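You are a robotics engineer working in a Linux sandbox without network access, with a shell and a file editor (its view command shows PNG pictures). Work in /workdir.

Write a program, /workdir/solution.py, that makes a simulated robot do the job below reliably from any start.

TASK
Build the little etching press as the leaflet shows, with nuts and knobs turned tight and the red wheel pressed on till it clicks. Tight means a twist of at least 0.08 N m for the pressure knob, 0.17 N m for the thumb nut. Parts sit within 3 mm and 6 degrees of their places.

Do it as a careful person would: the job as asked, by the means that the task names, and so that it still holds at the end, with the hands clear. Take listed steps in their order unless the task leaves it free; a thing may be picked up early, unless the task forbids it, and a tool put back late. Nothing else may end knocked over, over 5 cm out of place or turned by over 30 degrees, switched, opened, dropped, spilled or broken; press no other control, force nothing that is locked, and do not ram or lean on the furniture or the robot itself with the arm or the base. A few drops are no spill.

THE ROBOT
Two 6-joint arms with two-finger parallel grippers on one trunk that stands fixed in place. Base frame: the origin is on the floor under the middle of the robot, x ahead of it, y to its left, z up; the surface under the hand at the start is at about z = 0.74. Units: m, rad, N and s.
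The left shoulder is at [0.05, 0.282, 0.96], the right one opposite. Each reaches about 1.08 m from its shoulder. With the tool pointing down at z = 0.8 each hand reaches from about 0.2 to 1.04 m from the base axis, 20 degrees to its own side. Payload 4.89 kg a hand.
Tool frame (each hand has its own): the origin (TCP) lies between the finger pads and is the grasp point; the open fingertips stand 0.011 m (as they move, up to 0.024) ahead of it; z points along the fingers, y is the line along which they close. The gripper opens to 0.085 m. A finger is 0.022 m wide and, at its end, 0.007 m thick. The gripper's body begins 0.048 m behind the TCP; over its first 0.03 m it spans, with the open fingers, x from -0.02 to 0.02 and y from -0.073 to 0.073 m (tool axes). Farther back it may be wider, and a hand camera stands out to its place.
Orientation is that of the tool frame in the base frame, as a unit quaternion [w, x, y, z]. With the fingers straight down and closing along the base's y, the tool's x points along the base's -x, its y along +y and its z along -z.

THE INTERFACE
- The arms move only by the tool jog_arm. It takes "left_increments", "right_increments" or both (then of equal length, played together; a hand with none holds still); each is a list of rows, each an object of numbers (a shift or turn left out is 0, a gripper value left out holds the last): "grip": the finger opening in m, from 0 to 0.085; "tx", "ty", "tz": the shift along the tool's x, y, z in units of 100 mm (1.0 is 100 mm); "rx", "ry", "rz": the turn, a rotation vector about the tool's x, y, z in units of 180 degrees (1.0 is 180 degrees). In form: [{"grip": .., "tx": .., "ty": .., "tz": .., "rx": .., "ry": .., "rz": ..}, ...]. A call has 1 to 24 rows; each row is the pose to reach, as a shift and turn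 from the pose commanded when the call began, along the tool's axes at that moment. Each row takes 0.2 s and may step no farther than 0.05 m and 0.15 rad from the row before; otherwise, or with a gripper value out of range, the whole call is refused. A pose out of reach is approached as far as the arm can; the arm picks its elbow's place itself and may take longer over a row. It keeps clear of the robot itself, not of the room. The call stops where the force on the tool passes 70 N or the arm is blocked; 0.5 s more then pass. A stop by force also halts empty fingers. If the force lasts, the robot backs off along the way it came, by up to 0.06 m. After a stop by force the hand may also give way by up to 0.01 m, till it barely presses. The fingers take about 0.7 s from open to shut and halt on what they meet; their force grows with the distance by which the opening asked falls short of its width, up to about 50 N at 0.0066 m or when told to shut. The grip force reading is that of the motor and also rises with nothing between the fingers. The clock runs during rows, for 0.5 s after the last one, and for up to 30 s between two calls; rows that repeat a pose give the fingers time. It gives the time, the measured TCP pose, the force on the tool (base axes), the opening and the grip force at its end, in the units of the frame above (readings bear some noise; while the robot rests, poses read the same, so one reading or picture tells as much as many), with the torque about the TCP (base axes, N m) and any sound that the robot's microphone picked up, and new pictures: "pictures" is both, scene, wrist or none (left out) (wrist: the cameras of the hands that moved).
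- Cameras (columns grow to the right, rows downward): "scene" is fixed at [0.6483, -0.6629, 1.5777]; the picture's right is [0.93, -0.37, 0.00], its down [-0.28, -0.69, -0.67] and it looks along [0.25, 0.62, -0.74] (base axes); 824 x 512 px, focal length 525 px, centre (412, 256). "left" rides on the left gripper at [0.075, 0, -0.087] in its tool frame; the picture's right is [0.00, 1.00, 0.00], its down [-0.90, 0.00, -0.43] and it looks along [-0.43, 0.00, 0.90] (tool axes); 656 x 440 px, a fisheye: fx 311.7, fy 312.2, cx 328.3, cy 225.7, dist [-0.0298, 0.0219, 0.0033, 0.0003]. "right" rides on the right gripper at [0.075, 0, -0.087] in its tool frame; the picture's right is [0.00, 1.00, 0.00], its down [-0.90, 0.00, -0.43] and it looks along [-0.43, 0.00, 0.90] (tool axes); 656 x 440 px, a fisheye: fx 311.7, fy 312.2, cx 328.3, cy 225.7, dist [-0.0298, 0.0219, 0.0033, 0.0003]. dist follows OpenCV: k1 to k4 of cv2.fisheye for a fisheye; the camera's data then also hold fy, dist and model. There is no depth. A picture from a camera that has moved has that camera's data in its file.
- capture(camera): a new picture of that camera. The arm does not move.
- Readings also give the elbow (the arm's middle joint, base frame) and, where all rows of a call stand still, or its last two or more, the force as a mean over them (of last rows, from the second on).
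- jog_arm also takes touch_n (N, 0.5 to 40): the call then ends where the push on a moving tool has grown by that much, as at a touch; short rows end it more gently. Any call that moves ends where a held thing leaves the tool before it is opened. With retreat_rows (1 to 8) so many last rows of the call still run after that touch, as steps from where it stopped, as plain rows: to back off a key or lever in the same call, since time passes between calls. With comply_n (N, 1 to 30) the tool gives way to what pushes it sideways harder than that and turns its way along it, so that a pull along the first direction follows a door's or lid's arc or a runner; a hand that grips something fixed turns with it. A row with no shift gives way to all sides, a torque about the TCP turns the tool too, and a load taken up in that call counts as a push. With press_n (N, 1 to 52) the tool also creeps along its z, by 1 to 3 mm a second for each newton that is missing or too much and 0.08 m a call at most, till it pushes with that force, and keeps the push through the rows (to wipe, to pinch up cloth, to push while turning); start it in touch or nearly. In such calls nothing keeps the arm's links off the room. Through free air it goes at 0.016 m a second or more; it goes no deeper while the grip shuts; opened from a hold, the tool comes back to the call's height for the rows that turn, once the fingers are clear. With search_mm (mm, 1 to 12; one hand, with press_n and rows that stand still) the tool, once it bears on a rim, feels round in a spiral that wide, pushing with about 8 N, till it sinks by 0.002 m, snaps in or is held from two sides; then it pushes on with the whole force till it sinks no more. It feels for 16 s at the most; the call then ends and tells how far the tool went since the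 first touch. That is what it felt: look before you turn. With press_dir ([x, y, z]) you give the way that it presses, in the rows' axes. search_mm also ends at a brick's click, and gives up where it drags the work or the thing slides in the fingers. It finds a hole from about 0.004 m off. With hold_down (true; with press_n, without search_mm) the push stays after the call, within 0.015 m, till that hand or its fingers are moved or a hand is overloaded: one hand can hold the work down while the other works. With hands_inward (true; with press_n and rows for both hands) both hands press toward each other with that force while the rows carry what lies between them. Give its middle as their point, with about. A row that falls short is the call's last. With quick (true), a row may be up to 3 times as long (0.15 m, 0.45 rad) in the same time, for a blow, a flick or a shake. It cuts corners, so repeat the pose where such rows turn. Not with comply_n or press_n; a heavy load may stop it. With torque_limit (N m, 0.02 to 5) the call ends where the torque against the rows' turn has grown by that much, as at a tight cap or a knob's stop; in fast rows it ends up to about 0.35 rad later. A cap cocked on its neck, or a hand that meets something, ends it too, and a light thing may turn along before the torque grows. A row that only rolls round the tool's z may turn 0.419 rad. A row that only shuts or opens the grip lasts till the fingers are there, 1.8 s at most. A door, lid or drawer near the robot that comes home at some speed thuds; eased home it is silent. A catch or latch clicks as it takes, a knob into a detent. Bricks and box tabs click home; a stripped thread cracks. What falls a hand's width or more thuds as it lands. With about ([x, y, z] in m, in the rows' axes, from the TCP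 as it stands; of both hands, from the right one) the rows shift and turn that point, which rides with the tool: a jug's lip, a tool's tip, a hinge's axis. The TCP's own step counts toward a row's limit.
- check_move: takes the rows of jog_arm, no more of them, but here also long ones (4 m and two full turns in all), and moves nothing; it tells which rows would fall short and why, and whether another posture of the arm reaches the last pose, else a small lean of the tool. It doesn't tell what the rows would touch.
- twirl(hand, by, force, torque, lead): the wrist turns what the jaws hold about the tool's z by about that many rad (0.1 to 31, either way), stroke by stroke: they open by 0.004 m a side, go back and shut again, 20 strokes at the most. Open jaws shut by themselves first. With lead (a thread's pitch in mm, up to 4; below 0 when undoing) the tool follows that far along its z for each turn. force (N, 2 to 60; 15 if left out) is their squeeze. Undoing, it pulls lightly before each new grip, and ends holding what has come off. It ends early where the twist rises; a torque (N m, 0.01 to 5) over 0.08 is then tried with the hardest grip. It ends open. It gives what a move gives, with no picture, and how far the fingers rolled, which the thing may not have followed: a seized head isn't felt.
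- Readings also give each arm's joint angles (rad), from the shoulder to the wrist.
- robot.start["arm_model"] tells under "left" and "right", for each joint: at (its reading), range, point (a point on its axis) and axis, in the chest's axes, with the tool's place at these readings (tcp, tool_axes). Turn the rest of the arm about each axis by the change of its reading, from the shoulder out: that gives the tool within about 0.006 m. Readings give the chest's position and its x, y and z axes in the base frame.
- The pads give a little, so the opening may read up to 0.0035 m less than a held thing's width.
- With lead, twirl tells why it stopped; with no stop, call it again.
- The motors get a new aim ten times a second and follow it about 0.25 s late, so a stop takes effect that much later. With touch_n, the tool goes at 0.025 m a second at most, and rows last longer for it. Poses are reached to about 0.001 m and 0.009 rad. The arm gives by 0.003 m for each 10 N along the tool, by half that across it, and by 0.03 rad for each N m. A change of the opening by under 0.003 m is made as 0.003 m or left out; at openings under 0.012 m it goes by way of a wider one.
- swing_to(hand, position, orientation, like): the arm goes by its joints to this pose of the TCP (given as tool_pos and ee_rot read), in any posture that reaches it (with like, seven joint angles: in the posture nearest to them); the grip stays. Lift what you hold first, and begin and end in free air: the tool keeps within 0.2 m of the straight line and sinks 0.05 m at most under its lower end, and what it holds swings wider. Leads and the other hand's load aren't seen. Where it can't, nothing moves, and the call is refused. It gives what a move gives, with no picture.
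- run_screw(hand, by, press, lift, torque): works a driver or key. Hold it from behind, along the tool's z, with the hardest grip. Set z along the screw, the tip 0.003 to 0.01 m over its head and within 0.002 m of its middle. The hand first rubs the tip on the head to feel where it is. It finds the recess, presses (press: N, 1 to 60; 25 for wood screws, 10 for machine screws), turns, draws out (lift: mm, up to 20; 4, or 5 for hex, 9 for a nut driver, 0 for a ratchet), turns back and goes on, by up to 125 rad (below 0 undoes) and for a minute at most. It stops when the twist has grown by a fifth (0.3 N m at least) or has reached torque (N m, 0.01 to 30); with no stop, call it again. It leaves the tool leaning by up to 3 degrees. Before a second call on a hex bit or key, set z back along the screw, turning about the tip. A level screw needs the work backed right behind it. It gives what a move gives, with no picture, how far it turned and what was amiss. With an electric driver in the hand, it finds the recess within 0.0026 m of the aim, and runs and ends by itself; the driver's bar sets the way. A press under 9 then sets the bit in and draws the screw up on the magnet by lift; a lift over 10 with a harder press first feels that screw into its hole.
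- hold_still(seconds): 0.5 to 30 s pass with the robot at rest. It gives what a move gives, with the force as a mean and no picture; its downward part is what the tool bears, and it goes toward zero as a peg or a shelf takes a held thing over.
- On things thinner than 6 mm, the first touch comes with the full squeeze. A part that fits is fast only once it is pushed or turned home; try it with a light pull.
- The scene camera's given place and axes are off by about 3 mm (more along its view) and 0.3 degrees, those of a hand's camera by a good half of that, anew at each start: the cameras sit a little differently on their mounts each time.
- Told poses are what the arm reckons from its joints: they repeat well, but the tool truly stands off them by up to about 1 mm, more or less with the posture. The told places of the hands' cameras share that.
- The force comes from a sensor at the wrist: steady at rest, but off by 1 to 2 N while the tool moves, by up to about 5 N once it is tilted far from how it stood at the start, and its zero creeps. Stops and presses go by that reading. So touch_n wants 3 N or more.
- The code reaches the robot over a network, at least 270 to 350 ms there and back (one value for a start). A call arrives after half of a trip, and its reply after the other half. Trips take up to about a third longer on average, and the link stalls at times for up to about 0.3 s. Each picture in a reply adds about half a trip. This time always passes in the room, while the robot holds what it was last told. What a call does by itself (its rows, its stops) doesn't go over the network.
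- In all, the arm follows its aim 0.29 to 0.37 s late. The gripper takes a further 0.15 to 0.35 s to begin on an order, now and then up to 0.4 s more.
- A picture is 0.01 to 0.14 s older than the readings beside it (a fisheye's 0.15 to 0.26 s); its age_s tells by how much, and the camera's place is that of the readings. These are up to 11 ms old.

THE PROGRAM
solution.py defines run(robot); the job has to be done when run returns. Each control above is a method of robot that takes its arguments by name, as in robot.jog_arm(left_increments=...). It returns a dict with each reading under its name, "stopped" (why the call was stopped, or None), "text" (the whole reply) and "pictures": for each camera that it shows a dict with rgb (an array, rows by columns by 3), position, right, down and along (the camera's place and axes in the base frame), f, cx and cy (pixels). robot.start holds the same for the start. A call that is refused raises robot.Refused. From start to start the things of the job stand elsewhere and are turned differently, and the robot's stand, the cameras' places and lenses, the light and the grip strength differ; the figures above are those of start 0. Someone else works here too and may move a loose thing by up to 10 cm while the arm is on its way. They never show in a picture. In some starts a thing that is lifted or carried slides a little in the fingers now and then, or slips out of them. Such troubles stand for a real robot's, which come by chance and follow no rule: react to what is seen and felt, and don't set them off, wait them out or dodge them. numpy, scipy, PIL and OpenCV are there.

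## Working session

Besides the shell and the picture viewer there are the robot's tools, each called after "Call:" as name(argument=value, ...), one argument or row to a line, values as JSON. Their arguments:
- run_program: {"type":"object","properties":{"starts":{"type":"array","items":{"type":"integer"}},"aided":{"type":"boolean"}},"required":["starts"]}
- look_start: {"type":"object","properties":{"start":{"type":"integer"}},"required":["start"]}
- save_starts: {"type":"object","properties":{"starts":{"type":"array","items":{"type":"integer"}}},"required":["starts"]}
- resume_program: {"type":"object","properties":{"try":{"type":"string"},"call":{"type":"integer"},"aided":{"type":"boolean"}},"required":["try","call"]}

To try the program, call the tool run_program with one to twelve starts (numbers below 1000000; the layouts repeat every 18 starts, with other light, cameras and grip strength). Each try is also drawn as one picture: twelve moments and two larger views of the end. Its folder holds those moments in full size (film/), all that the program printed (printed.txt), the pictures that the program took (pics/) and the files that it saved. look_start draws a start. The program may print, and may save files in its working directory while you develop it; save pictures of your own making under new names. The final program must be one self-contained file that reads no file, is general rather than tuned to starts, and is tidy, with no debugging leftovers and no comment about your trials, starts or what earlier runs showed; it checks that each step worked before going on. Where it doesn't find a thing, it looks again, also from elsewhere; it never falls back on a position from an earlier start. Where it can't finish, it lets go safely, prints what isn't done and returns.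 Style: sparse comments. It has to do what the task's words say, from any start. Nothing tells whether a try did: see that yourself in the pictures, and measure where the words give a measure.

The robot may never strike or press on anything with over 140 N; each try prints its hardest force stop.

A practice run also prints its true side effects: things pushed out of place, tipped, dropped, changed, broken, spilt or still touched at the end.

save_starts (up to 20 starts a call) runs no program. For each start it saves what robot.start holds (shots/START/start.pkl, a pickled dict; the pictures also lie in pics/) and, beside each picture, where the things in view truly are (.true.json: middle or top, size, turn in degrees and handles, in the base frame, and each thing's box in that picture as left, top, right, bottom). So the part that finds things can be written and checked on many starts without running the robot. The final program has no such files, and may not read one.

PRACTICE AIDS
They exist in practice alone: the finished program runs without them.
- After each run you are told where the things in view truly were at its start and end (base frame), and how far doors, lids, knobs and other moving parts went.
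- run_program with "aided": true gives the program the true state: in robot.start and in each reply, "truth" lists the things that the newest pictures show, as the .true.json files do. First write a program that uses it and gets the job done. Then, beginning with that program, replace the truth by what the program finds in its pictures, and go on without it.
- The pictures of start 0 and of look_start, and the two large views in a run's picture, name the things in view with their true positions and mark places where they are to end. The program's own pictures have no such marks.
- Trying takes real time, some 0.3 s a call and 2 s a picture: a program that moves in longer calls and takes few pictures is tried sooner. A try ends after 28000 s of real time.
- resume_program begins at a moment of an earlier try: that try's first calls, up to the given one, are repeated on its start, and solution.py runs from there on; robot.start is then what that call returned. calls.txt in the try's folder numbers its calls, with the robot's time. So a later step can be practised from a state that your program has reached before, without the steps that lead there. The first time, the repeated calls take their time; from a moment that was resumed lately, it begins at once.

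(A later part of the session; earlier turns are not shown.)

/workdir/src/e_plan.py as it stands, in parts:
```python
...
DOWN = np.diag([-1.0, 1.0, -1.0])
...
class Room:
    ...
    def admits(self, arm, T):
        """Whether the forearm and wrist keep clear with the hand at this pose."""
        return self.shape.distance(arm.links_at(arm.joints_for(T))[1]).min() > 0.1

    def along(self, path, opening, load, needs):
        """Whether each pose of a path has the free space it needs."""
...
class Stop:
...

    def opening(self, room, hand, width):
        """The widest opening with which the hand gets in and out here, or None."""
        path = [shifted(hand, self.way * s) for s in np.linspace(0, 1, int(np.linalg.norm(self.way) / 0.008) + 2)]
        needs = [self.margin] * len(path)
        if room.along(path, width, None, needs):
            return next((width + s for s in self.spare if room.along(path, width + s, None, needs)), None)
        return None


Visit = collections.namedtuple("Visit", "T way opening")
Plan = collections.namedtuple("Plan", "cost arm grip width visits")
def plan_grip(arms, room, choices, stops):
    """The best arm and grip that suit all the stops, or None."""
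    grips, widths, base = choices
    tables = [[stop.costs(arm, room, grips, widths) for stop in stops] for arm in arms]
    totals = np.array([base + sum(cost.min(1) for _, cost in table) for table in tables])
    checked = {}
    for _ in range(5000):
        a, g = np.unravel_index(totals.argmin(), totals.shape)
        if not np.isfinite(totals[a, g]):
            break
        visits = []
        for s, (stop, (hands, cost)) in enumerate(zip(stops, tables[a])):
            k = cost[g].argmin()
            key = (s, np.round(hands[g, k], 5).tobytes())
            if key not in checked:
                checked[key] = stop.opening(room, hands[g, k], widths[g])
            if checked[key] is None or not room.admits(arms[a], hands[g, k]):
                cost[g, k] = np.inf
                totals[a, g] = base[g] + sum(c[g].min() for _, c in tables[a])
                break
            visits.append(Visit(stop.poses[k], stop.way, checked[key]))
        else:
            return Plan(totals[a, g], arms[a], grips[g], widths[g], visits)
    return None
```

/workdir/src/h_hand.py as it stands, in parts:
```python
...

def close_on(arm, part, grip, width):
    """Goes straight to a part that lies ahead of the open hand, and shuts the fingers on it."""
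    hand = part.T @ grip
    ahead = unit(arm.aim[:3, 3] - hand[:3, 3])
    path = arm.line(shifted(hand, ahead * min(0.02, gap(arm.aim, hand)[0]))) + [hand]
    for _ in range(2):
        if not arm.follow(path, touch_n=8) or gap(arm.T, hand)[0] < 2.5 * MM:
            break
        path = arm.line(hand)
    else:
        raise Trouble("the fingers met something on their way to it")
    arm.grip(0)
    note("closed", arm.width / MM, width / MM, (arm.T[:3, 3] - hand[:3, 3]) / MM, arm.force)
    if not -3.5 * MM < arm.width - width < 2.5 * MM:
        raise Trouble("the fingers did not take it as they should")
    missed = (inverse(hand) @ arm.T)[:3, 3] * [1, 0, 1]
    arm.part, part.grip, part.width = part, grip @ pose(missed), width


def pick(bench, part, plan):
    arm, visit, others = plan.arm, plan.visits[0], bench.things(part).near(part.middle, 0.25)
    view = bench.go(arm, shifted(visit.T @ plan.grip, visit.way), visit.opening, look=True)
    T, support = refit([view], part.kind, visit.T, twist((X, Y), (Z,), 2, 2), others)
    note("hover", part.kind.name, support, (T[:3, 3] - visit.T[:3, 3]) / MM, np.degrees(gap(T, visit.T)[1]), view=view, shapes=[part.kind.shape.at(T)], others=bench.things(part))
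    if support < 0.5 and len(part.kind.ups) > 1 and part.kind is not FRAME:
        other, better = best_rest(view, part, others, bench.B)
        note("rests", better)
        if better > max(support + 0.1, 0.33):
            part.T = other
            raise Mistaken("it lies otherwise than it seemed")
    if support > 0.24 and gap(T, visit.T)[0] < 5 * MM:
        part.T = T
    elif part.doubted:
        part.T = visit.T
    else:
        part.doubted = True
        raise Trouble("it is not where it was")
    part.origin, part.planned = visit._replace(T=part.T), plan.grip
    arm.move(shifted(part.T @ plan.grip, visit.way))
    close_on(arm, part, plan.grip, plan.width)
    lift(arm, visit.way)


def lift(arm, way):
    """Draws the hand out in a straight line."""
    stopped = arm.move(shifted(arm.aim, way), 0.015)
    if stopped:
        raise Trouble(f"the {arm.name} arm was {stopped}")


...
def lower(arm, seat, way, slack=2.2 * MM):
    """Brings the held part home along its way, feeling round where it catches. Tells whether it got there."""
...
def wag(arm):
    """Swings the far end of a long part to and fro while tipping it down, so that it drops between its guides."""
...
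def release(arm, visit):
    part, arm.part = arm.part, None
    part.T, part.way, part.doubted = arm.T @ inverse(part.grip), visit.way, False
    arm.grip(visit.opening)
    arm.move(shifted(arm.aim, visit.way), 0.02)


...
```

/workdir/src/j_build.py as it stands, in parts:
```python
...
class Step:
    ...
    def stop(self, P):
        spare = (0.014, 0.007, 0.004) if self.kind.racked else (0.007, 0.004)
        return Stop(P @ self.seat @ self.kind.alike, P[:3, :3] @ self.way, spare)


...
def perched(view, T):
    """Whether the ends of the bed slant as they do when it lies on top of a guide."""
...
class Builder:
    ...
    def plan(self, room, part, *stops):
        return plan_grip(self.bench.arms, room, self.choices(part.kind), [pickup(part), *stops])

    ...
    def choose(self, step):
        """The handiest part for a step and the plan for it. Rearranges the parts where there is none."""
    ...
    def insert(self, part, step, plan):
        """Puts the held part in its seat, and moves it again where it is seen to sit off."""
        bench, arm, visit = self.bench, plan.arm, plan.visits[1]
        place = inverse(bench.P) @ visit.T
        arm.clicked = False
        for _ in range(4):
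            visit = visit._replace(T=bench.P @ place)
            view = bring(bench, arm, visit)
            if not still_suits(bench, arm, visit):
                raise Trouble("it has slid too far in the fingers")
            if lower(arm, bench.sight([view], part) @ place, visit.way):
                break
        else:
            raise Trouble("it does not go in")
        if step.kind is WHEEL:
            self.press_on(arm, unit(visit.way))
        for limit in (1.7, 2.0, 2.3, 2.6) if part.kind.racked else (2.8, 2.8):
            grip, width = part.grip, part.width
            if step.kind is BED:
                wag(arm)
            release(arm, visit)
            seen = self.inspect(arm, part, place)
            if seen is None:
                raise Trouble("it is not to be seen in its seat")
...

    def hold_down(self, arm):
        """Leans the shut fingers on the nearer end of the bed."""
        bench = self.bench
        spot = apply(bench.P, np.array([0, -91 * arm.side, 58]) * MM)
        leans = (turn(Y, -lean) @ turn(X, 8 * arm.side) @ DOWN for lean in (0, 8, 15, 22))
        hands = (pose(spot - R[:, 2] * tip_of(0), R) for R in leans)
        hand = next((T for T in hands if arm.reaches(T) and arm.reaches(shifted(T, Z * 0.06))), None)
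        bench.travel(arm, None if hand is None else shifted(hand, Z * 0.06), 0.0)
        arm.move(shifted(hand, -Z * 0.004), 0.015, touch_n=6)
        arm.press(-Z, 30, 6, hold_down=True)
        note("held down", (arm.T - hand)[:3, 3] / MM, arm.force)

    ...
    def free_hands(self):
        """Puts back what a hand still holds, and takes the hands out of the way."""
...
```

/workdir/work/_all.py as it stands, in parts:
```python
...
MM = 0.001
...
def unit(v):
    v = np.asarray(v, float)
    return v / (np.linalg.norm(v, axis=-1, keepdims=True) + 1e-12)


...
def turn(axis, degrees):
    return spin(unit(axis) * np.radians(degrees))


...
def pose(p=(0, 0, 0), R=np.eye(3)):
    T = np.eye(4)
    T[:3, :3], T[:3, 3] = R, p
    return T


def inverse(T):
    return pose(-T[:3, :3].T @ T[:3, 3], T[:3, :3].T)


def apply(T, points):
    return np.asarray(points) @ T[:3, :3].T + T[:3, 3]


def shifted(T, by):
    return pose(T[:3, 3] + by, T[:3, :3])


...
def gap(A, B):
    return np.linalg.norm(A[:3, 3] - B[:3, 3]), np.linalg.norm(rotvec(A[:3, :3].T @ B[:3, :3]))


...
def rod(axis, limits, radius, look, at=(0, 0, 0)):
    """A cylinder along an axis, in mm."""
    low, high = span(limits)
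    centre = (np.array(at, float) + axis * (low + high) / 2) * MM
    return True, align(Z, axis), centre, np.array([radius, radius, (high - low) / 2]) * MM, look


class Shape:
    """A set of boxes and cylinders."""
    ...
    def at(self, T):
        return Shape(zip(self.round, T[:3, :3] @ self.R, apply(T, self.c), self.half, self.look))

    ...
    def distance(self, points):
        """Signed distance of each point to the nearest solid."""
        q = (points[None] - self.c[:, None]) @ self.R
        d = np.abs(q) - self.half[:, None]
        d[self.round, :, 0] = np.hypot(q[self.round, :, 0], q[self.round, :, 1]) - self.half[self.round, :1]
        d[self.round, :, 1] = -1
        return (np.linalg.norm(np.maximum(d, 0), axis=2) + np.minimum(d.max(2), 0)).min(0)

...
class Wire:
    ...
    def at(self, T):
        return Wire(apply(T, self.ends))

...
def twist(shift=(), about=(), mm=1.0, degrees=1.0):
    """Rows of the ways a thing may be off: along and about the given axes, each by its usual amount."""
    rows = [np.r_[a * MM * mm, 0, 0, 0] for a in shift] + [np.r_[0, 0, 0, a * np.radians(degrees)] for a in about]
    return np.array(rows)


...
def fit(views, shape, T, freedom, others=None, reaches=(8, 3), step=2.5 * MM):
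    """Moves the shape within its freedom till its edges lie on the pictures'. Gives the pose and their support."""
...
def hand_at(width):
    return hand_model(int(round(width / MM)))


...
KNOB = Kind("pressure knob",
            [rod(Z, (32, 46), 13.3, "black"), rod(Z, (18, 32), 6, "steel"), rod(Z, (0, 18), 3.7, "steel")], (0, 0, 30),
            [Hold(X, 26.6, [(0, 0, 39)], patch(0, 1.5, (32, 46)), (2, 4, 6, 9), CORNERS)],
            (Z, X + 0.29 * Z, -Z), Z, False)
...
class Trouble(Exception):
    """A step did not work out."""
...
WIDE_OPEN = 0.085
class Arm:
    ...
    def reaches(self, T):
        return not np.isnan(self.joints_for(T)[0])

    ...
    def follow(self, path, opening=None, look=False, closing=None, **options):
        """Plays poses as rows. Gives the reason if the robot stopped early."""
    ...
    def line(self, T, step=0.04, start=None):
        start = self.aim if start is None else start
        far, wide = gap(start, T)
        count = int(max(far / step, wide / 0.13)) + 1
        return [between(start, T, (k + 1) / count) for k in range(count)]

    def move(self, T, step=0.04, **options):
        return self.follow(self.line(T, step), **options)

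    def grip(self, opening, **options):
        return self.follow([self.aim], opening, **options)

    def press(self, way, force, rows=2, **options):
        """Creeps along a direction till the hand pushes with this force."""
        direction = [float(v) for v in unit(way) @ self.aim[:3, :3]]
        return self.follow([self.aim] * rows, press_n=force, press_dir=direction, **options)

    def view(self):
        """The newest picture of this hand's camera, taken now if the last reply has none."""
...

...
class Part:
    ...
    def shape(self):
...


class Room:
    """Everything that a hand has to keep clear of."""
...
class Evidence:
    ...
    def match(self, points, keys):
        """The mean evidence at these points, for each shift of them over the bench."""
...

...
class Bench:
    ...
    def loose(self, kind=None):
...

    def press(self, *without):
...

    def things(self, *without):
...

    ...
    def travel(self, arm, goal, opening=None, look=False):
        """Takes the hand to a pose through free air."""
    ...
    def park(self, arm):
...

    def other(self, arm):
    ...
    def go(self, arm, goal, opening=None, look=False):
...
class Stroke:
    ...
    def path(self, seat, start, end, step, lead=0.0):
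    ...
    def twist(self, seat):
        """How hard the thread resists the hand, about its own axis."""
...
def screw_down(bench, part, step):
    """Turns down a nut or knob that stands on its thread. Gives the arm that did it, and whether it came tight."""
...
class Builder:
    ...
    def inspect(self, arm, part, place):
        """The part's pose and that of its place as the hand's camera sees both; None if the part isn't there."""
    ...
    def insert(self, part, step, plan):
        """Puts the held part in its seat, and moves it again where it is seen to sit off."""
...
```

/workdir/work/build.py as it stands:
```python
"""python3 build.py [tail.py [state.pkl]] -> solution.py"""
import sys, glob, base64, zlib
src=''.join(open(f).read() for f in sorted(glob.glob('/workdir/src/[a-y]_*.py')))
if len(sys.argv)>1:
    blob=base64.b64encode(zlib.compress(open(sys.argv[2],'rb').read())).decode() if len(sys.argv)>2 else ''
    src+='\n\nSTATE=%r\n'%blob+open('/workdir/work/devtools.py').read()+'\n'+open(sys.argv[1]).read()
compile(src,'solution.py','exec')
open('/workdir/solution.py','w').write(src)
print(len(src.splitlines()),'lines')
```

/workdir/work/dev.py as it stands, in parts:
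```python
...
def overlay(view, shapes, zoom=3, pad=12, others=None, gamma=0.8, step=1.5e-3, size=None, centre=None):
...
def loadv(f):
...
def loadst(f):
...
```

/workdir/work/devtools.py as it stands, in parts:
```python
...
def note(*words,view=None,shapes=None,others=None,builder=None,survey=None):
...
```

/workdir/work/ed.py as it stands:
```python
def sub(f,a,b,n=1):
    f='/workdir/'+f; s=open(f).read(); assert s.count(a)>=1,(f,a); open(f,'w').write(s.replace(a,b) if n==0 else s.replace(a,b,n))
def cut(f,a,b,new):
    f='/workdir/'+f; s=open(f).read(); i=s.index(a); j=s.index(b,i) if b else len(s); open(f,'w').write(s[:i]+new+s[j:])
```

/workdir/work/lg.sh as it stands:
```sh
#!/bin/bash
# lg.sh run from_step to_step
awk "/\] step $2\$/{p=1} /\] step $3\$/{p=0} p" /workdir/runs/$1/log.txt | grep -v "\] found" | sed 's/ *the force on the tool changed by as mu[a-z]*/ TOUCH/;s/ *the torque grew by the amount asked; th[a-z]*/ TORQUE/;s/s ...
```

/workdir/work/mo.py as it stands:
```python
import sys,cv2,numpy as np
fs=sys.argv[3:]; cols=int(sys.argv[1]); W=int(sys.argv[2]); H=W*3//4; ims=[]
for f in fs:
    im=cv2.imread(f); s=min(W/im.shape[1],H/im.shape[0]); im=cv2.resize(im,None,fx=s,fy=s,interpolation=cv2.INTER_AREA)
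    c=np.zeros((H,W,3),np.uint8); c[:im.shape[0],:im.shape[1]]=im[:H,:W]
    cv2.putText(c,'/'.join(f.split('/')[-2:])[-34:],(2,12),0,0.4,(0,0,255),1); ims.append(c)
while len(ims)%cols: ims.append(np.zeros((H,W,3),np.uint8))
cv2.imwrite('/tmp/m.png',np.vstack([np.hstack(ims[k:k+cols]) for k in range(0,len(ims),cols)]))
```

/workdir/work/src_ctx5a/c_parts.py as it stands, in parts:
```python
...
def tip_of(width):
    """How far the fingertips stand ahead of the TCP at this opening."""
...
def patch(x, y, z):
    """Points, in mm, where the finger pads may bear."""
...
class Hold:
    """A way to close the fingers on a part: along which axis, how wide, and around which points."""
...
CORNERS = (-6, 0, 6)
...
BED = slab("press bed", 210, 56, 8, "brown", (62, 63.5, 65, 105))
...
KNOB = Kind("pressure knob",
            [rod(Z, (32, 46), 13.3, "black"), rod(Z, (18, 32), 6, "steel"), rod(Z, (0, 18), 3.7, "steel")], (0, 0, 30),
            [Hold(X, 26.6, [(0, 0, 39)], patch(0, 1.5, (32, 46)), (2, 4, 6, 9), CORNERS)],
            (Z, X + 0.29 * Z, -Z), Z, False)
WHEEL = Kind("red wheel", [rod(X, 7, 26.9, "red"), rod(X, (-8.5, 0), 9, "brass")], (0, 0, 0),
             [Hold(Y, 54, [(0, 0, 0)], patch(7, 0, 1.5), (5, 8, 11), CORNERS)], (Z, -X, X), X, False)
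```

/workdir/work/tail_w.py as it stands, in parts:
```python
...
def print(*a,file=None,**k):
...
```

```bash
cd /workdir/runs; grep -h "left the tool" 02[04]_*/log.txt 029_*/log.txt 02[123]_*/log.txt | cut -c1-100 | sort | uniq -c; grep -h -E "let go" 029_*/log.txt | awk '{print $5}' | sort -n | tr '\n' ' '
```

```text
      1 bearing block: the left arm was stopped in row 24 (left hand): the held thing left the tool; the com
      1 bearing block: the right arm was stopped in row 1 (right hand): the held thing left the tool; the co
      2 bearing block: the right arm was stopped in row 3 (right hand): the held thing left the tool; the co
      1 bridge bar: the left arm was stopped in row 7 (left hand): the held thing left the tool; the command
      2 bridge bar: the right arm was stopped in row 3 (right hand): the held thing left the tool; the comma
      1 bridge bar: the right arm was stopped in row 4 (right hand): the held thing left the tool; the comma
      1 press bed: the left arm was stopped in row 10 (left hand): the held thing left the tool; the command
      1 press bed: the left arm was stopped in row 9 (left hand): the held thing left the tool; the commande
      4 side frame: the left arm was stopped in row 3 (left hand): the held thing left the tool; the command
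      1 side frame: the left arm was stopped in row 6 (left hand): the held thing left the tool; the command
      1 thumb nut: the left arm was stopped in row 3 (left hand): the held thing left the tool; the commande
0.15 0.22 0.26 0.26 0.27 0.28 0.28 0.28 0.28 0.29 0.29 0.29 0.29 0.29 0.29 0.29 0.30 0.30 0.30 0.30 0.30 0.30 0.31 0.31 0.31 0.31 0.31 0.31 0.32 0.32 0.33 0.33 0.33 0.34 0.34 0.34 0.34 0.35 0.36 0.37 0.37 0.37 0.38 0.38 0.39 0.41 0.43 0.44 0.44 0.44 0.44 0.45 0.46 0.49 0.53 0.53 0.55 0.55 0.55 0.55 0.59 0.62 
```

```bash
cd /workdir/runs/029_start47; python3 ../../work/mo.py 4 390 o_450* o_474* o_479* ../029_start1075/o_223*; ../../work/lg.sh 029_start47 16 17 | sed -n 10,22p; python3 - <<'E'
import sys; sys.path.insert(0,'/workdir/work')
from dev import *
import inspect,dev
print(inspect.getsource(dev.loadst)); print(inspect.getsource(dev.loadv)); print(inspect.getsource(dev.loadsv))
E
```

```text
[474 1500s] hover pressure knob 0.25 [ 0.25 -0.18  0.  ] 0.10
[474 1500s] rests 0.24
[477 1506s] closed 25.20 26.60 [ 1.12 -0.49  4.35] [ 0.8 -2.5  8.8]
[479 1516s] held 0.31 0.31 [0.62 0.47 1.04] [-0.11  0.13  0.17]
[479 1516s] press 0.48 [0.25 0.15 0.84] [-0.03  0.18  0.02] [ 0.77 -0.4   0.  ]
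[481 1521s] lowered TOUCH [-0.95 -0.31  0.65] [-4.7 -1.2  0.5] [-0.06  0.    0.03]
[484 1524s] press 0.46 [ 0.31 -0.16  0.78] [-0.02  0.12 -0.06] [ 0.65 -0.38  0.  ]
[484 1524s] inspect 0.34 [ 0.    0.   -0.29] 0.00
[484 1524s] stroke plan right 0.00 [ 0.  0. 57.] 260 -40
[486 1537s] press 0.50 [-0.35  0.12 -0.26] [-0.01 -0.31  0.11] [ 0.65 -0.48  0.  ]
[486 1537s] standing 0.51 [0.08 0.17 0.  ]
[490 1547s] stroke 4.93 26.30 [-0.1 -0.1 -0.4] 0.04 None None
[492 1556s] stroke 4.09 26.90 [ 0.4  0.1 -0.5] 0.03 None None
def loadst(f):
    d=pickle.load(open(glob.glob(f)[0],'rb')); b=object.__new__(Bench); b.P,b.B,b.parts=d['P'],d['B'],[]
    for n,v in d['parts']:
        p=Part(KN[n],None); p.__dict__.update(v); b.parts.append(p)
    return b

def loadv(f):
    f=glob.glob(f)[0]; d=pickle.load(open(f,'rb')); d['rgb']=cv2.imdecode(d['rgb'],1)
    v=unpack(d); v.hand=Shape(d['hand']); v.camera=d['camera']; v.shapes=[Shape(s) for s in d['shapes']]; v.others=d['others'] and Shape(d['others']); return v

def loadsv(f):
    out=[]
    for d in pickle.load(open(glob.glob(f)[0],'rb')):
        d['rgb']=cv2.imdecode(d['rgb'],1); v=unpack(d); v.camera=d['camera']; out.append(v)
    return out
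```

View /tmp/m.png

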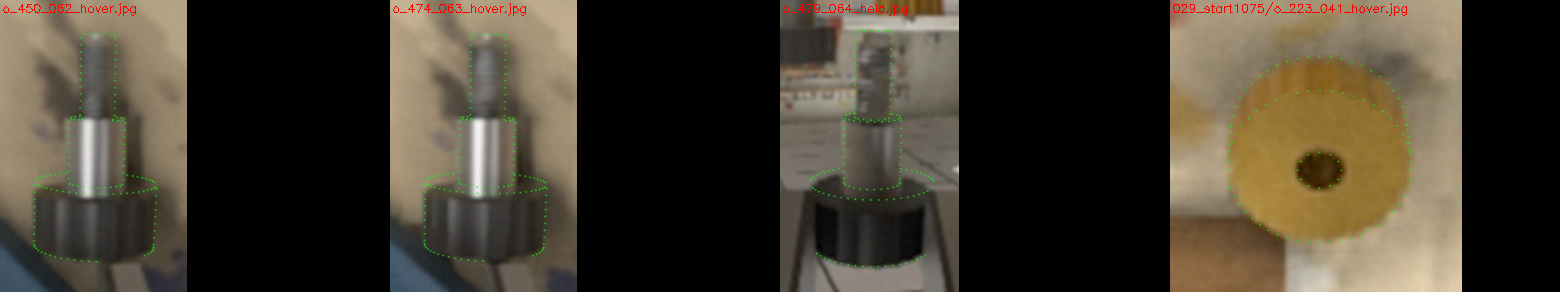

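```bash
cd /workdir/work; cat > t_knob.py <<'E'
from dev import *
import re
files=[]
for log in sorted(glob.glob('/workdir/runs/02[49]_*/log.txt')):
    d=os.path.dirname(log); knob=False
    for l in open(log):
        m=re.match(r'\[(\d+) \d+s\] (\w+) (.*)',l)
        if not m: continue
        if m[2]=='hover': knob='knob' in l
        if knob and m[2] in('hover','held','standing','inspect'):
            f=glob.glob(f'{d}/v_{int(m[1]):03d}_*_{m[2]}.pkl')
            if f: files.append((m[2],f[0]))
print(len(files))
res={}
models={'now':KNOB.shape.solids}
for lo,hi,r in ((33,46,13.3),(34,46,13.3),(34,46,12.8),(35,46,13.3),(34,47,13.3)):
    models[(lo,hi,r)]=[rod(Z,(lo,hi),r,'black'),rod(Z,(18,lo),6,'steel'),rod(Z,(0,18),3.7,'steel')]
for tag,f in files[::2]:
    v=loadv(f); s=v.shapes[0]
    R=s.R[0]; T=pose(s.c[0]-R[:,2]*0.039,R)
    for k,m in models.items():
        mid=pose(apply(T,[0,0,.03])); sh=Shape(m).at(inverse(mid)@T)
        M,sup=fit([v],sh,mid,twist((X,Y,Z),(X,Y,Z),1,1.5),v.others,(5,3),1.5e-3)
        res.setdefault((tag,k),[]).append(sup)
for k,x in res.items(): print(k,len(x),np.round(np.mean(x),3),np.round(np.min(x),2))
E
export OMP_NUM_THREADS=1 OPENBLAS_NUM_THREADS=1; timeout 500 python3 t_knob.py
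```

```text
183
('hover', 'now') 20 0.507 0.23
('hover', (33, 46, 13.3)) 20 0.542 0.27
('hover', (34, 46, 13.3)) 20 0.586 0.31
('hover', (34, 46, 12.8)) 20 0.575 0.32
('hover', (35, 46, 13.3)) 20 0.548 0.27
('hover', (34, 47, 13.3)) 20 0.527 0.26
('inspect', 'now') 39 0.531 0.35
('inspect', (33, 46, 13.3)) 39 0.556 0.35
('inspect', (34, 46, 13.3)) 39 0.617 0.45
('inspect', (34, 46, 12.8)) 39 0.581 0.4
('inspect', (35, 46, 13.3)) 39 0.597 0.4
('inspect', (34, 47, 13.3)) 39 0.547 0.34
('held', 'now') 16 0.515 0.38
('held', (33, 46, 13.3)) 16 0.511 0.36
('held', (34, 46, 13.3)) 16 0.552 0.25
('held', (34, 46, 12.8)) 16 0.52 0.26
('held', (35, 46, 13.3)) 16 0.52 0.25
('held', (34, 47, 13.3)) 16 0.495 0.33
('standing', 'now') 17 0.52 0.36
('standing', (33, 46, 13.3)) 17 0.561 0.45
('standing', (34, 46, 13.3)) 17 0.601 0.49
('standing', (34, 46, 12.8)) 17 0.565 0.48
('standing', (35, 46, 13.3)) 17 0.602 0.49
('standing', (34, 47, 13.3)) 17 0.549 0.43
```

```bash
cd /workdir/work; export OMP_NUM_THREADS=1 OPENBLAS_NUM_THREADS=1; cat > t_hit.py <<'E'
from dev import *
b=loadst('/workdir/runs/029_start47/st_473_step*')
v=loadv('/workdir/runs/029_start47/v_474_*hover.pkl')
part=b.loose(KNOB)[0]
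hand=shifted(v.tool,-part.way)
print('hand in P', apply(inverse(b.P),hand[:3,3])/MM, hand[:3,:3].round(2), 'knob',apply(inverse(b.P),part.middle)/MM)
room=b.things(part)
for w in (0.031,0.0266):
  h,tips,rest=hand_at(w)
  for dz in (0,0.004):
    H=shifted(hand,Z*dz)
    for name,pts in (('tips',tips),('rest',rest)):
        d=room.distance(apply(H,pts)); k=d.argmin()
        print(w,dz,name,round(d[k]/MM,1),pts[k]/MM,apply(inverse(b.P)@H,pts[k])/MM)
    R=Room(room); d=h.distance(apply(inverse(H),R.points)); k=d.argmin(); print('   pts',round(d[k]/MM,1),apply(inverse(H),R.points[k])/MM,apply(inverse(b.P),R.points[k])/MM)
Image.fromarray(overlay(v,[b.press(),part.shape],size=(1000,700))).save('/tmp/m.png')
E
python3 t_hit.py
```

```text
hand in P [-92.52 -64.49  21.45] [[-0.84 -0.45  0.3 ]
 [-0.54  0.75 -0.38]
 [-0.06 -0.48 -0.88]] knob [-92.68 -78.01   0.14]
0.031 0 tips 1.1 [11.   23.   23.66] [-105.06  -62.17  -10.9 ]
0.031 0 rest 8.9 [-55. -20. -80.] [-61.7  -19.38 104.16]
   pts 8.6 [-63.6  -17.66 -79.76] [-55.52 -13.02 103.3 ]
0.031 0.004 tips 5.1 [11.   23.   23.66] [-105.06  -62.17   -6.9 ]
0.031 0.004 rest 8.9 [-55. -20. -80.] [-61.7  -19.38 108.16]
   pts 8.7 [-63.71 -18.62 -81.52] [-55.52 -13.02 109.31]
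0.0266 0 tips 1.8 [11.   21.   23.97] [-104.05  -63.78  -10.22]
0.0266 0 rest 8.9 [-55. -20. -80.] [-61.7  -19.38 104.16]
   pts 8.6 [-63.6  -17.66 -79.76] [-55.52 -13.02 103.3 ]
0.0266 0.004 tips 5.8 [11.   21.   23.97] [-104.05  -63.78   -6.22]
0.0266 0.004 rest 8.9 [-55. -20. -80.] [-61.7  -19.38 108.16]
   pts 8.7 [-63.71 -18.62 -81.52] [-55.52 -13.02 109.31]
```

View /tmp/m.png

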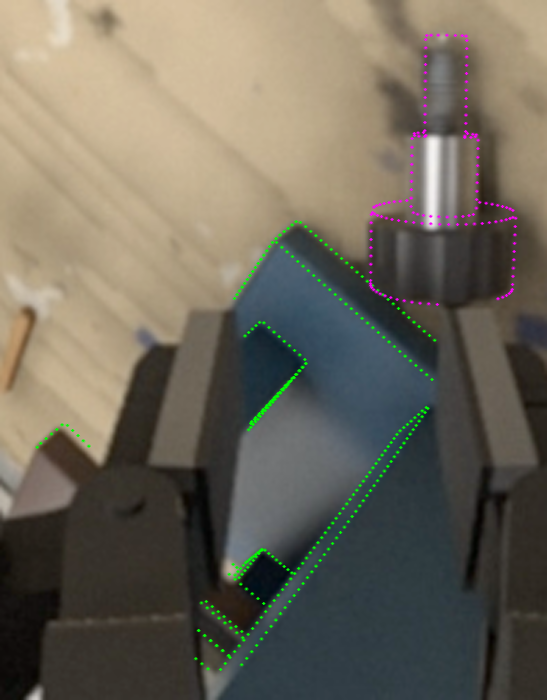

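```bash
cd /workdir/work; cp -r ../src src_ctx6a; python3 - <<'E'
from ed import *
# knob
sub('src/c_parts.py','rod(Z, (32, 46), 13.3, "black"), rod(Z, (18, 32), 6, "steel")','rod(Z, (34, 46), 13.3, "black"), rod(Z, (18, 34), 6, "steel")')
sub('src/c_parts.py','[Hold(X, 26.6, [(0, 0, 39)], patch(0, 1.5, (32, 46)), (2, 4, 6, 9), CORNERS)]','[Hold(X, 26.6, [(0, 0, 40)], patch(0, 1.5, (34, 46)), (2, 4, 6, 9), CORNERS)]')
# approach in the plane of the fingers
cut('src/e_plan.py','    def opening(self, room, hand, width):','Visit = collections','''    def way_for(self, hand):
        """The way in, bent into the plane of the fingers so that they pass the part."""
        return self.way - hand[:3, 1] * (hand[:3, 1] @ self.way)

    def opening(self, room, hand, width):
        """The widest opening with which the hand gets in and out here, or None."""
        way = self.way_for(hand)
        path = [shifted(hand, way * s) for s in np.linspace(0, 1, int(np.linalg.norm(way) / 0.008) + 2)]
        needs = [self.margin] * len(path)
        if room.along(path, width, None, needs):
            return next((width + s for s in self.spare if room.along(path, width + s, None, needs)), None)
        return None


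''')
sub('src/e_plan.py','''            key = (s, np.round(hands[g, k], 5).tobytes())
            if key not in checked:
                checked[key] = stop.opening(room, hands[g, k], widths[g])
            if checked[key] is None or not room.admits(arms[a], hands[g, k]):
''','''            hand, way = hands[g, k], stop.way_for(hands[g, k])
            key = (s, np.round(hand, 5).tobytes())
            if key not in checked:
                checked[key] = stop.opening(room, hand, widths[g])
            if checked[key] is None or not room.admits(arms[a], hand) or not arms[a].reaches(shifted(hand, way)):
''')
sub('src/e_plan.py','Visit(stop.poses[k], stop.way, checked[key])','Visit(stop.poses[k], way, checked[key])')
# closing
cut('src/h_hand.py','def close_on(','def pick(','''def close_on(arm, part, grip, width):
    """Goes straight to a part that lies ahead of the open hand and shuts the fingers on it, or else backs out."""
    hand, start, opening = part.T @ grip, arm.aim, arm.opening
    ahead = unit(start[:3, 3] - hand[:3, 3])
    path = arm.line(shifted(hand, ahead * min(0.02, gap(start, hand)[0]))) + [hand]
    for _ in range(2):
        if not arm.follow(path, touch_n=8) or gap(arm.T, hand)[0] < 2.5 * MM:
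            break
        path = arm.line(hand)
    else:
        arm.move(start, 0.02)
        raise Trouble("the fingers met something on their way to it")
    arm.grip(width - 0.01 if part.kind.racked else 0)
    note("closed", arm.width / MM, width / MM, (arm.T[:3, 3] - hand[:3, 3]) / MM, arm.force)
    if not -3.5 * MM < arm.width - width < 2.5 * MM:
        arm.grip(opening)
        arm.move(start, 0.02)
        raise Trouble("the fingers did not take it as they should")
    missed = (inverse(hand) @ arm.T)[:3, 3] * [1, 0, 1]
    arm.part, part.grip, part.width = part, grip @ pose(missed), width


''')
cut('src/j_build.py','        if step.kind is WHEEL:\n            self.press_on(arm','    def hold_down(','''        for limit in (2.0, 2.2, 2.4, 2.6) if part.kind.racked else (2.8, 2.8):
            if step.kind is BED:
                wag(arm)
            release(arm, visit)
            seen = self.inspect(arm, part, place)
            if seen is None:
                raise Trouble("it is not to be seen in its seat")
            far, wide = gap(*seen)
            level = step.kind is not BED or not perched(arm.view(), seen[0])
            if far < limit * MM and wide < 0.045 and level or step.kind is WHEEL:
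                part.T = bench.P @ place
                part.built = True
                return
            part.T, seat = (shifted(T, Z * (visit.T - seen[1])[2, 3]) for T in seen)
            bench.go(arm, shifted(part.T @ plan.grip, visit.way), visit.opening)
            close_on(arm, part, plan.grip, plan.width)
            lift(arm, unit(visit.way) * 0.008)
            if not lower(arm, seat, unit(visit.way) * 0.008):
                break
        raise Trouble("it does not sit right")

    def fingertips_at(self, arm, spot, leans, way):
        """Brings the shut fingers, in the first lean that suits, along a way till their leading edge touches a spot."""
        spot, way = apply(self.bench.P, np.array(spot) * MM), self.bench.P[:3, :3] @ way
        for lean in leans:
            R = self.bench.P[:3, :3] @ lean @ DOWN
            edge = R @ [-11 * MM * np.sign(R[:, 0] @ way), 0, tip_of(0)]
            hand = pose(spot - edge, R)
            if arm.reaches(hand) and arm.reaches(shifted(hand, way)):
                self.bench.travel(arm, shifted(hand, way), 0.0)
                arm.move(shifted(hand, -unit(way) * 0.004), 0.015, touch_n=6)
                note("touched", (arm.T - hand)[:3, 3] / MM, arm.force, arm.reply.get("heard"))
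                return
        raise Trouble("a place is out of reach")

    def press_on(self, part, step):
        """Pushes the wheel on by its cap, harder and harder, till it clicks. The other hand helps before the press would slide."""
        bench = self.bench
        helper, arm = bench.arms
        out = bench.P[:3, :3] @ unit(step.way)
        if not any(a.clicked for a in bench.arms):
            bench.park(helper)
            self.fingertips_at(arm, (-73.5, 0, 34), [turn(Y, -lean) for lean in (45, 38, 30)], -X * 0.025)
            start = arm.T[:3, 3]
            try:
                for force in (16, 22, 28, 34, 40, 46, 52):
                    if arm.clicked or (start - arm.T[:3, 3]) @ out > 0.012:
                        break
                    if force == 40:
                        leans = [turn(Y, -lean) @ turn(X, 8 * helper.side) for lean in (0, 8, 15, 22)]
                        self.fingertips_at(helper, (0, -91 * helper.side, 58), leans, Z * 0.06)
                        helper.press(-Z, 30, 6, hold_down=True)
                    arm.press(-out, force, 4)
                    note("pushed", force, (arm.T[:3, 3] - start) / MM, arm.force, arm.reply.get("heard"))
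            finally:
                lift(arm, out * 0.03)
                if helper.opening == 0:
                    lift(helper, Z * 0.06)
        return arm, any(a.clicked for a in bench.arms)

''')
E
sed -n '/def hold_down/,/def free_hands/p' ../src/j_build.py
```

```text
    def hold_down(self, arm):
        """Leans the shut fingers on the nearer end of the bed."""
        bench = self.bench
        spot = apply(bench.P, np.array([0, -91 * arm.side, 58]) * MM)
        leans = (turn(Y, -lean) @ turn(X, 8 * arm.side) @ DOWN for lean in (0, 8, 15, 22))
        hands = (pose(spot - R[:, 2] * tip_of(0), R) for R in leans)
        hand = next((T for T in hands if arm.reaches(T) and arm.reaches(shifted(T, Z * 0.06))), None)
        bench.travel(arm, None if hand is None else shifted(hand, Z * 0.06), 0.0)
        arm.move(shifted(hand, -Z * 0.004), 0.015, touch_n=6)
        arm.press(-Z, 30, 6, hold_down=True)
        note("held down", (arm.T - hand)[:3, 3] / MM, arm.force)

    def install(self, step):
        bench = self.bench
        part = next((p for p in bench.parts if p.built and p.kind is step.kind
                     and gap(p.T, bench.P @ step.seat)[0] < 0.02), None)
        if part is None:
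            part, plan = self.choose(step)
            pick(bench, part, plan)
            self.insert(part, step, plan)
        if step.pitch:
            arm, tight = screw_down(bench, part, step)
            seen = self.inspect(arm, part, step.home)
            if seen is None:
                bench.parts.remove(part)
                raise Trouble("it is not to be seen on its thread")
            if not tight or gap(*seen)[0] > 3 * MM:
                part.T = bench.P @ step.home @ inverse(seen[1]) @ seen[0]
                raise Trouble("it is not screwed down tight")

    def free_hands(self):
```

```bash
cd /workdir/work; python3 - <<'E'
from ed import *
cut('src/j_build.py','    def press_on(','    def free_hands(','''    def press_on(self, part, step):
        """Pushes the wheel by its cap, harder and harder, till it clicks. The other hand keeps the press from sliding."""
        bench = self.bench
        (helper, arm), out = bench.arms, bench.P[:3, :3] @ unit(step.way)
        bench.park(helper)
        self.fingertips_at(arm, (-73.5, 0, 34), [turn(Y, -lean) for lean in (45, 38, 30)], -X * 0.025)
        start, helping = arm.T[:3, 3], False
        for force in (16, 22, 28, 34, 40, 46, 52):
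            if arm.clicked or (start - arm.T[:3, 3]) @ out > 0.012:
                break
            if force > 35 and not helping:
                leans = [turn(Y, -lean) @ turn(X, 8 * helper.side) for lean in (0, 8, 15, 22)]
                self.fingertips_at(helper, (0, -91 * helper.side, 58), leans, Z * 0.06)
                helper.press(-Z, 30, 6, hold_down=True)
                helping = True
            arm.press(-out, force, 4)
            note("pushed", force, (arm.T[:3, 3] - start) / MM, arm.force, arm.reply.get("heard"))
        lift(arm, out * 0.03)
        if helping:
            lift(helper, Z * 0.06)
        if not (arm.clicked or helper.clicked):
            bench.park(helper)
            arm.grip(WIDE_OPEN, look=True)
            if self.inspect(arm, part, step.seat) is None:
                bench.parts.remove(part)
            raise Trouble("it does not click")

    def install(self, step):
        bench = self.bench
        part = next((p for p in bench.parts if p.built and p.kind is step.kind
                     and gap(p.T, bench.P @ step.seat)[0] < 0.02), None)
        if part is None:
            part, plan = self.choose(step)
            pick(bench, part, plan)
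            self.insert(part, step, plan)
        if step.kind is WHEEL and not any(arm.clicked for arm in bench.arms):
            self.press_on(part, step)
        if step.pitch:
            arm, tight = screw_down(bench, part, step)
            seen = self.inspect(arm, part, step.home)
            if seen is None:
                bench.parts.remove(part)
                raise Trouble("it is not to be seen on its thread")
            if not tight or gap(*seen)[0] > 3 * MM:
                part.T = bench.P @ step.home @ inverse(seen[1]) @ seen[0]
                raise Trouble("it is not screwed down tight")

''')
sub('src/j_build.py','''        arm.clicked = False
''','''        arm.clicked = bench.other(arm).clicked = False
''')
E
grep -h -o -E "(snap|click|thud|crack)[a-z ]*" ../runs/02[049]_*/log.txt | sort | uniq -c; cat t_pl.py; ls cache; cat tail_part.py; ls ../runs/029_start50/st_4* ../runs/024_start39/st_*17*
```

```text
      2 click
     20 snap
from dev import *
import _all
ALL=[FRAME,DRIVE_ROLLER,TOP_ROLLER,BED,GREY_FELT,CREAM_FELT,BLOCK,BAR,NUT,KNOB,WHEEL]
KN={k.name:k for k in ALL}
class Rb: pass
def setup(i):
    rb=Rb(); rb.start=pickle.load(open(f'/workdir/shots/{i%18}/start.pkl','rb')); b=Bench(rb); b.P=b.B=pickle.load(open(f'/tmp/P{i}.pkl','rb'))
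    b.parts=[Part(KN[n],T) for n,T in pickle.load(open(f'/tmp/F{i}.pkl','rb'))]; return b
LOG=[]
_all.note=lambda *w,**k: LOG.append(w)
def fake_pick(bench,part,plan):
    arm=plan.arm; part.T=plan.visits[0].T
    drive(bench,arm,shifted(part.T@plan.grip,plan.visits[0].way),plan.visits[0].opening)
    arm.part,part.grip,part.width,arm.width=part,plan.grip,plan.width,plan.width
def drive(bench,arm,goal,opening):
    other=bench.arms[bench.arms[0] is arm]; rest=pose((0.42,-0.56*other.side,1.02),DOWN)
    for a,g,o in ((other,rest,other.opening),(arm,goal,opening)):
        if gap(a.aim,g)[0]<0.001: continue
        try: LOG.append(('route',len(route(a,bench.room(a.part),g,o,0.04))))
        except Trouble: LOG.append(('NOROUTE',a.name,a.part and a.part.kind.name))
        a.aim=a.T=g; a.q=a.joints_for(g); a.opening=o
def fake_down(bench,arm,visit):
    part=arm.part
    drive(bench,arm,arm.drawn_in(shifted(visit.T@part.grip,visit.way+unit(visit.way)*0.012)),part.width)
    arm.aim=arm.T=shifted(visit.T@part.grip,visit.way); arm.opening=visit.opening
    part.T=visit.T; arm.part=None
_all.pick=fake_pick; _all.set_down=fake_down
if __name__=='__main__':
  for i in map(int,sys.argv[1:]):
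    b=setup(i); B=Builder(b); line=[]; t0=time.time()
    def flush(t):
        for w in LOG:
            if w[0]=='aside' or w[0]=='NOROUTE' or w[0]=='plan' and (w[2]>9 or time.time()-t>12): line.append(' '.join(f'{x:.1f}' if isinstance(x,float) else str(np.round(x) if isinstance(x,(list,np.ndarray)) else x) for x in w)+f' ({time.time()-t:.0f}s)')
        LOG.clear()
    B.make_room(); flush(t0)
    while B.todo:
        st=B.todo[0]; t=time.time()
        try:
            part,plan=B.choose(st); fake_pick(b,part,plan); fake_down(b,plan.arm,plan.visits[1])
        except Trouble as e:
            part=b.loose(st.kind)[0]; line.append(f'FAIL {st.kind.name} u{angle(part.T[:3,2],Z):.0f} {apply(inverse(b.P),part.middle)*1e3}: {e} ({time.time()-t:.0f}s)')
        part.T=b.P@st.home; part.built=True
        if st.pitch and os.environ.get('STROKE'):
            s=plan_stroke(b.arms,b.room(part),st.kind,part.T)
            line.append(f'stroke {st.home[:2,3]*1e3} '+('NONE' if s is None else f'{s.arm.name} lean {angle(s.grip[:3,2],-Z):.0f} {s.grip[:3,3]*1e3} sweep {s.first-s.last}'))
        flush(t); B.todo=B.todo[1:]
    print(i,b.P[1,3].round(2),f'{time.time()-t0:.0f}s',*['\n    '+l for l in line],flush=True)
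F0.pkl
F1.pkl
F10.pkl
F11.pkl
F13.pkl
F2.pkl
F21.pkl
F22.pkl
F23.pkl
F25.pkl
F26.pkl
F27.pkl
F28.pkl
F3.pkl
F30.pkl
F31.pkl
F32.pkl
F34.pkl
F35.pkl
F4.pkl
F5.pkl
F6.pkl
F7.pkl
F8.pkl
F9.pkl
P0.pkl
P1.pkl
P10.pkl
P11.pkl
P13.pkl
P2.pkl
P21.pkl
P22.pkl
P23.pkl
P25.pkl
P26.pkl
P27.pkl
P28.pkl
P3.pkl
P30.pkl
P31.pkl
P32.pkl
P34.pkl
P35.pkl
P4.pkl
P5.pkl
P6.pkl
P7.pkl
P8.pkl
P9.pkl
_run=run
_print=print
def print(*a,file=None,**k):
    _print(*a,**dict(k,flush=True),file=LOG)
    if file is None: _print(f'[{SPY[0].n}]',*a)
def run(robot):
    import traceback
    SPY[0]=Spy(robot)
    if STATE:
        B=restore(robot); globals()['Builder']=lambda bench: B; globals()['Bench']=lambda robot: None
    try: _run(SPY[0])
    except Exception: print('CRASH',traceback.format_exc()[-900:])
    print('cpu',round(time.process_time()),'time',SPY[0].t)

_install=Builder.install
def install(self,step):
    if step.pitch: self.todo=self.todo[:1]; return
    _install(self,step)
Builder.install=install
../runs/024_start39/st_171_step_10.pkl
../runs/024_start39/st_498_step_17.pkl
../runs/029_start50/st_423_step_16.pkl
../runs/029_start50/st_468_step_17.pkl
../runs/029_start50/st_490_trouble.pkl
```

```bash
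cd /workdir/work; export OMP_NUM_THREADS=1 OPENBLAS_NUM_THREADS=1; cp cache/*.pkl /tmp/; (STROKE=1 python3 t_pl.py 21 > /tmp/a0.txt 2>&1; python3 t_pl.py 22 25 26 27 28 11 30 > /tmp/a1.txt 2>&1) & (sleep 3; python3 t_pl.py 31 32 34 35 0 1 2 5 23 > /tmp/a2.txt 2>&1); wait; cat /tmp/a0.txt /tmp/a1.txt /tmp/a2.txt | cut -c1-150
```

```text
21 0.11 57s 
    aside drive roller 2.0 right [22. 22.] [-150.  130.    4.] 0.0 (16s) 
    plan drive roller 1.3 left [0 0] [ 0.  0. 19.] [48 39] (16s) 
    aside bearing block 5.0 left [45. 45.] [-160.   80.  -12.] 0.0 (3s) 
    stroke [45. 40.] left lean 0 [ 0.    0.   25.93] sweep 300 
    stroke [ 45. -40.] left lean 15 [ 0.   -0.84 28.53] sweep 150 
    stroke [-45.  40.] left lean 0 [ 0.    0.   25.93] sweep 300 
    stroke [-45. -40.] left lean 0 [ 0.    0.   25.93] sweep 300 
    stroke [45.  0.] left lean 8 [ 0.    2.5  57.82] sweep 160 
    stroke [-45.   0.] left lean 0 [ 0.  0. 58.] sweep 300
22 0.06 28s
25 0.06 35s
26 0.11 70s 
    aside drive roller 1.2 right [15. 15.] [-160.   60.    4.] 0.0 (15s) 
    plan drive roller 1.1 left [0 0] [ 0.  0. 19.] [48 39] (15s) 
    aside bearing block 3.6 right [15. 15.] [-160.   70.  -12.] 0.0 (8s)
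27 0.11 51s 
    aside drive roller 1.2 right [15. 15.] [-160.  100.    4.] 0.0 (15s) 
    plan drive roller 1.0 left [0 0] [ 0.  0. 19.] [48 39] (15s) 
    aside bearing block 5.0 left [45. 45.] [-160.   30.  -12.] 0.0 (6s)
28 0.01 31s
11 -0.04 48s 
    aside bearing block 5.1 right [45. 45.] [-160.   20.  -12.] 0.1 (4s)
30 -0.04 36s
31 0.11 51s 
    aside drive roller 1.2 right [15. 15.] [-160.  110.    4.] 0.0 (14s) 
    plan drive roller 1.2 left [0 0] [ 0.  0. 19.] [48 39] (14s)
32 0.11 49s 
    aside drive roller 1.2 right [15. 15.] [-160.   90.    4.] 0.0 (13s) 
    plan drive roller 1.1 left [0 0] [ 0.  0. 19.] [48 39] (13s)
34 -0.04 27s
35 0.01 35s
0 0.06 31s
1 -0.04 30s
2 0.06 33s
5 -0.04 36s
23 -0.04 38s
```

```bash
cd /workdir/work; python3 build.py tail_full.py
```

```text
1887 lines
```

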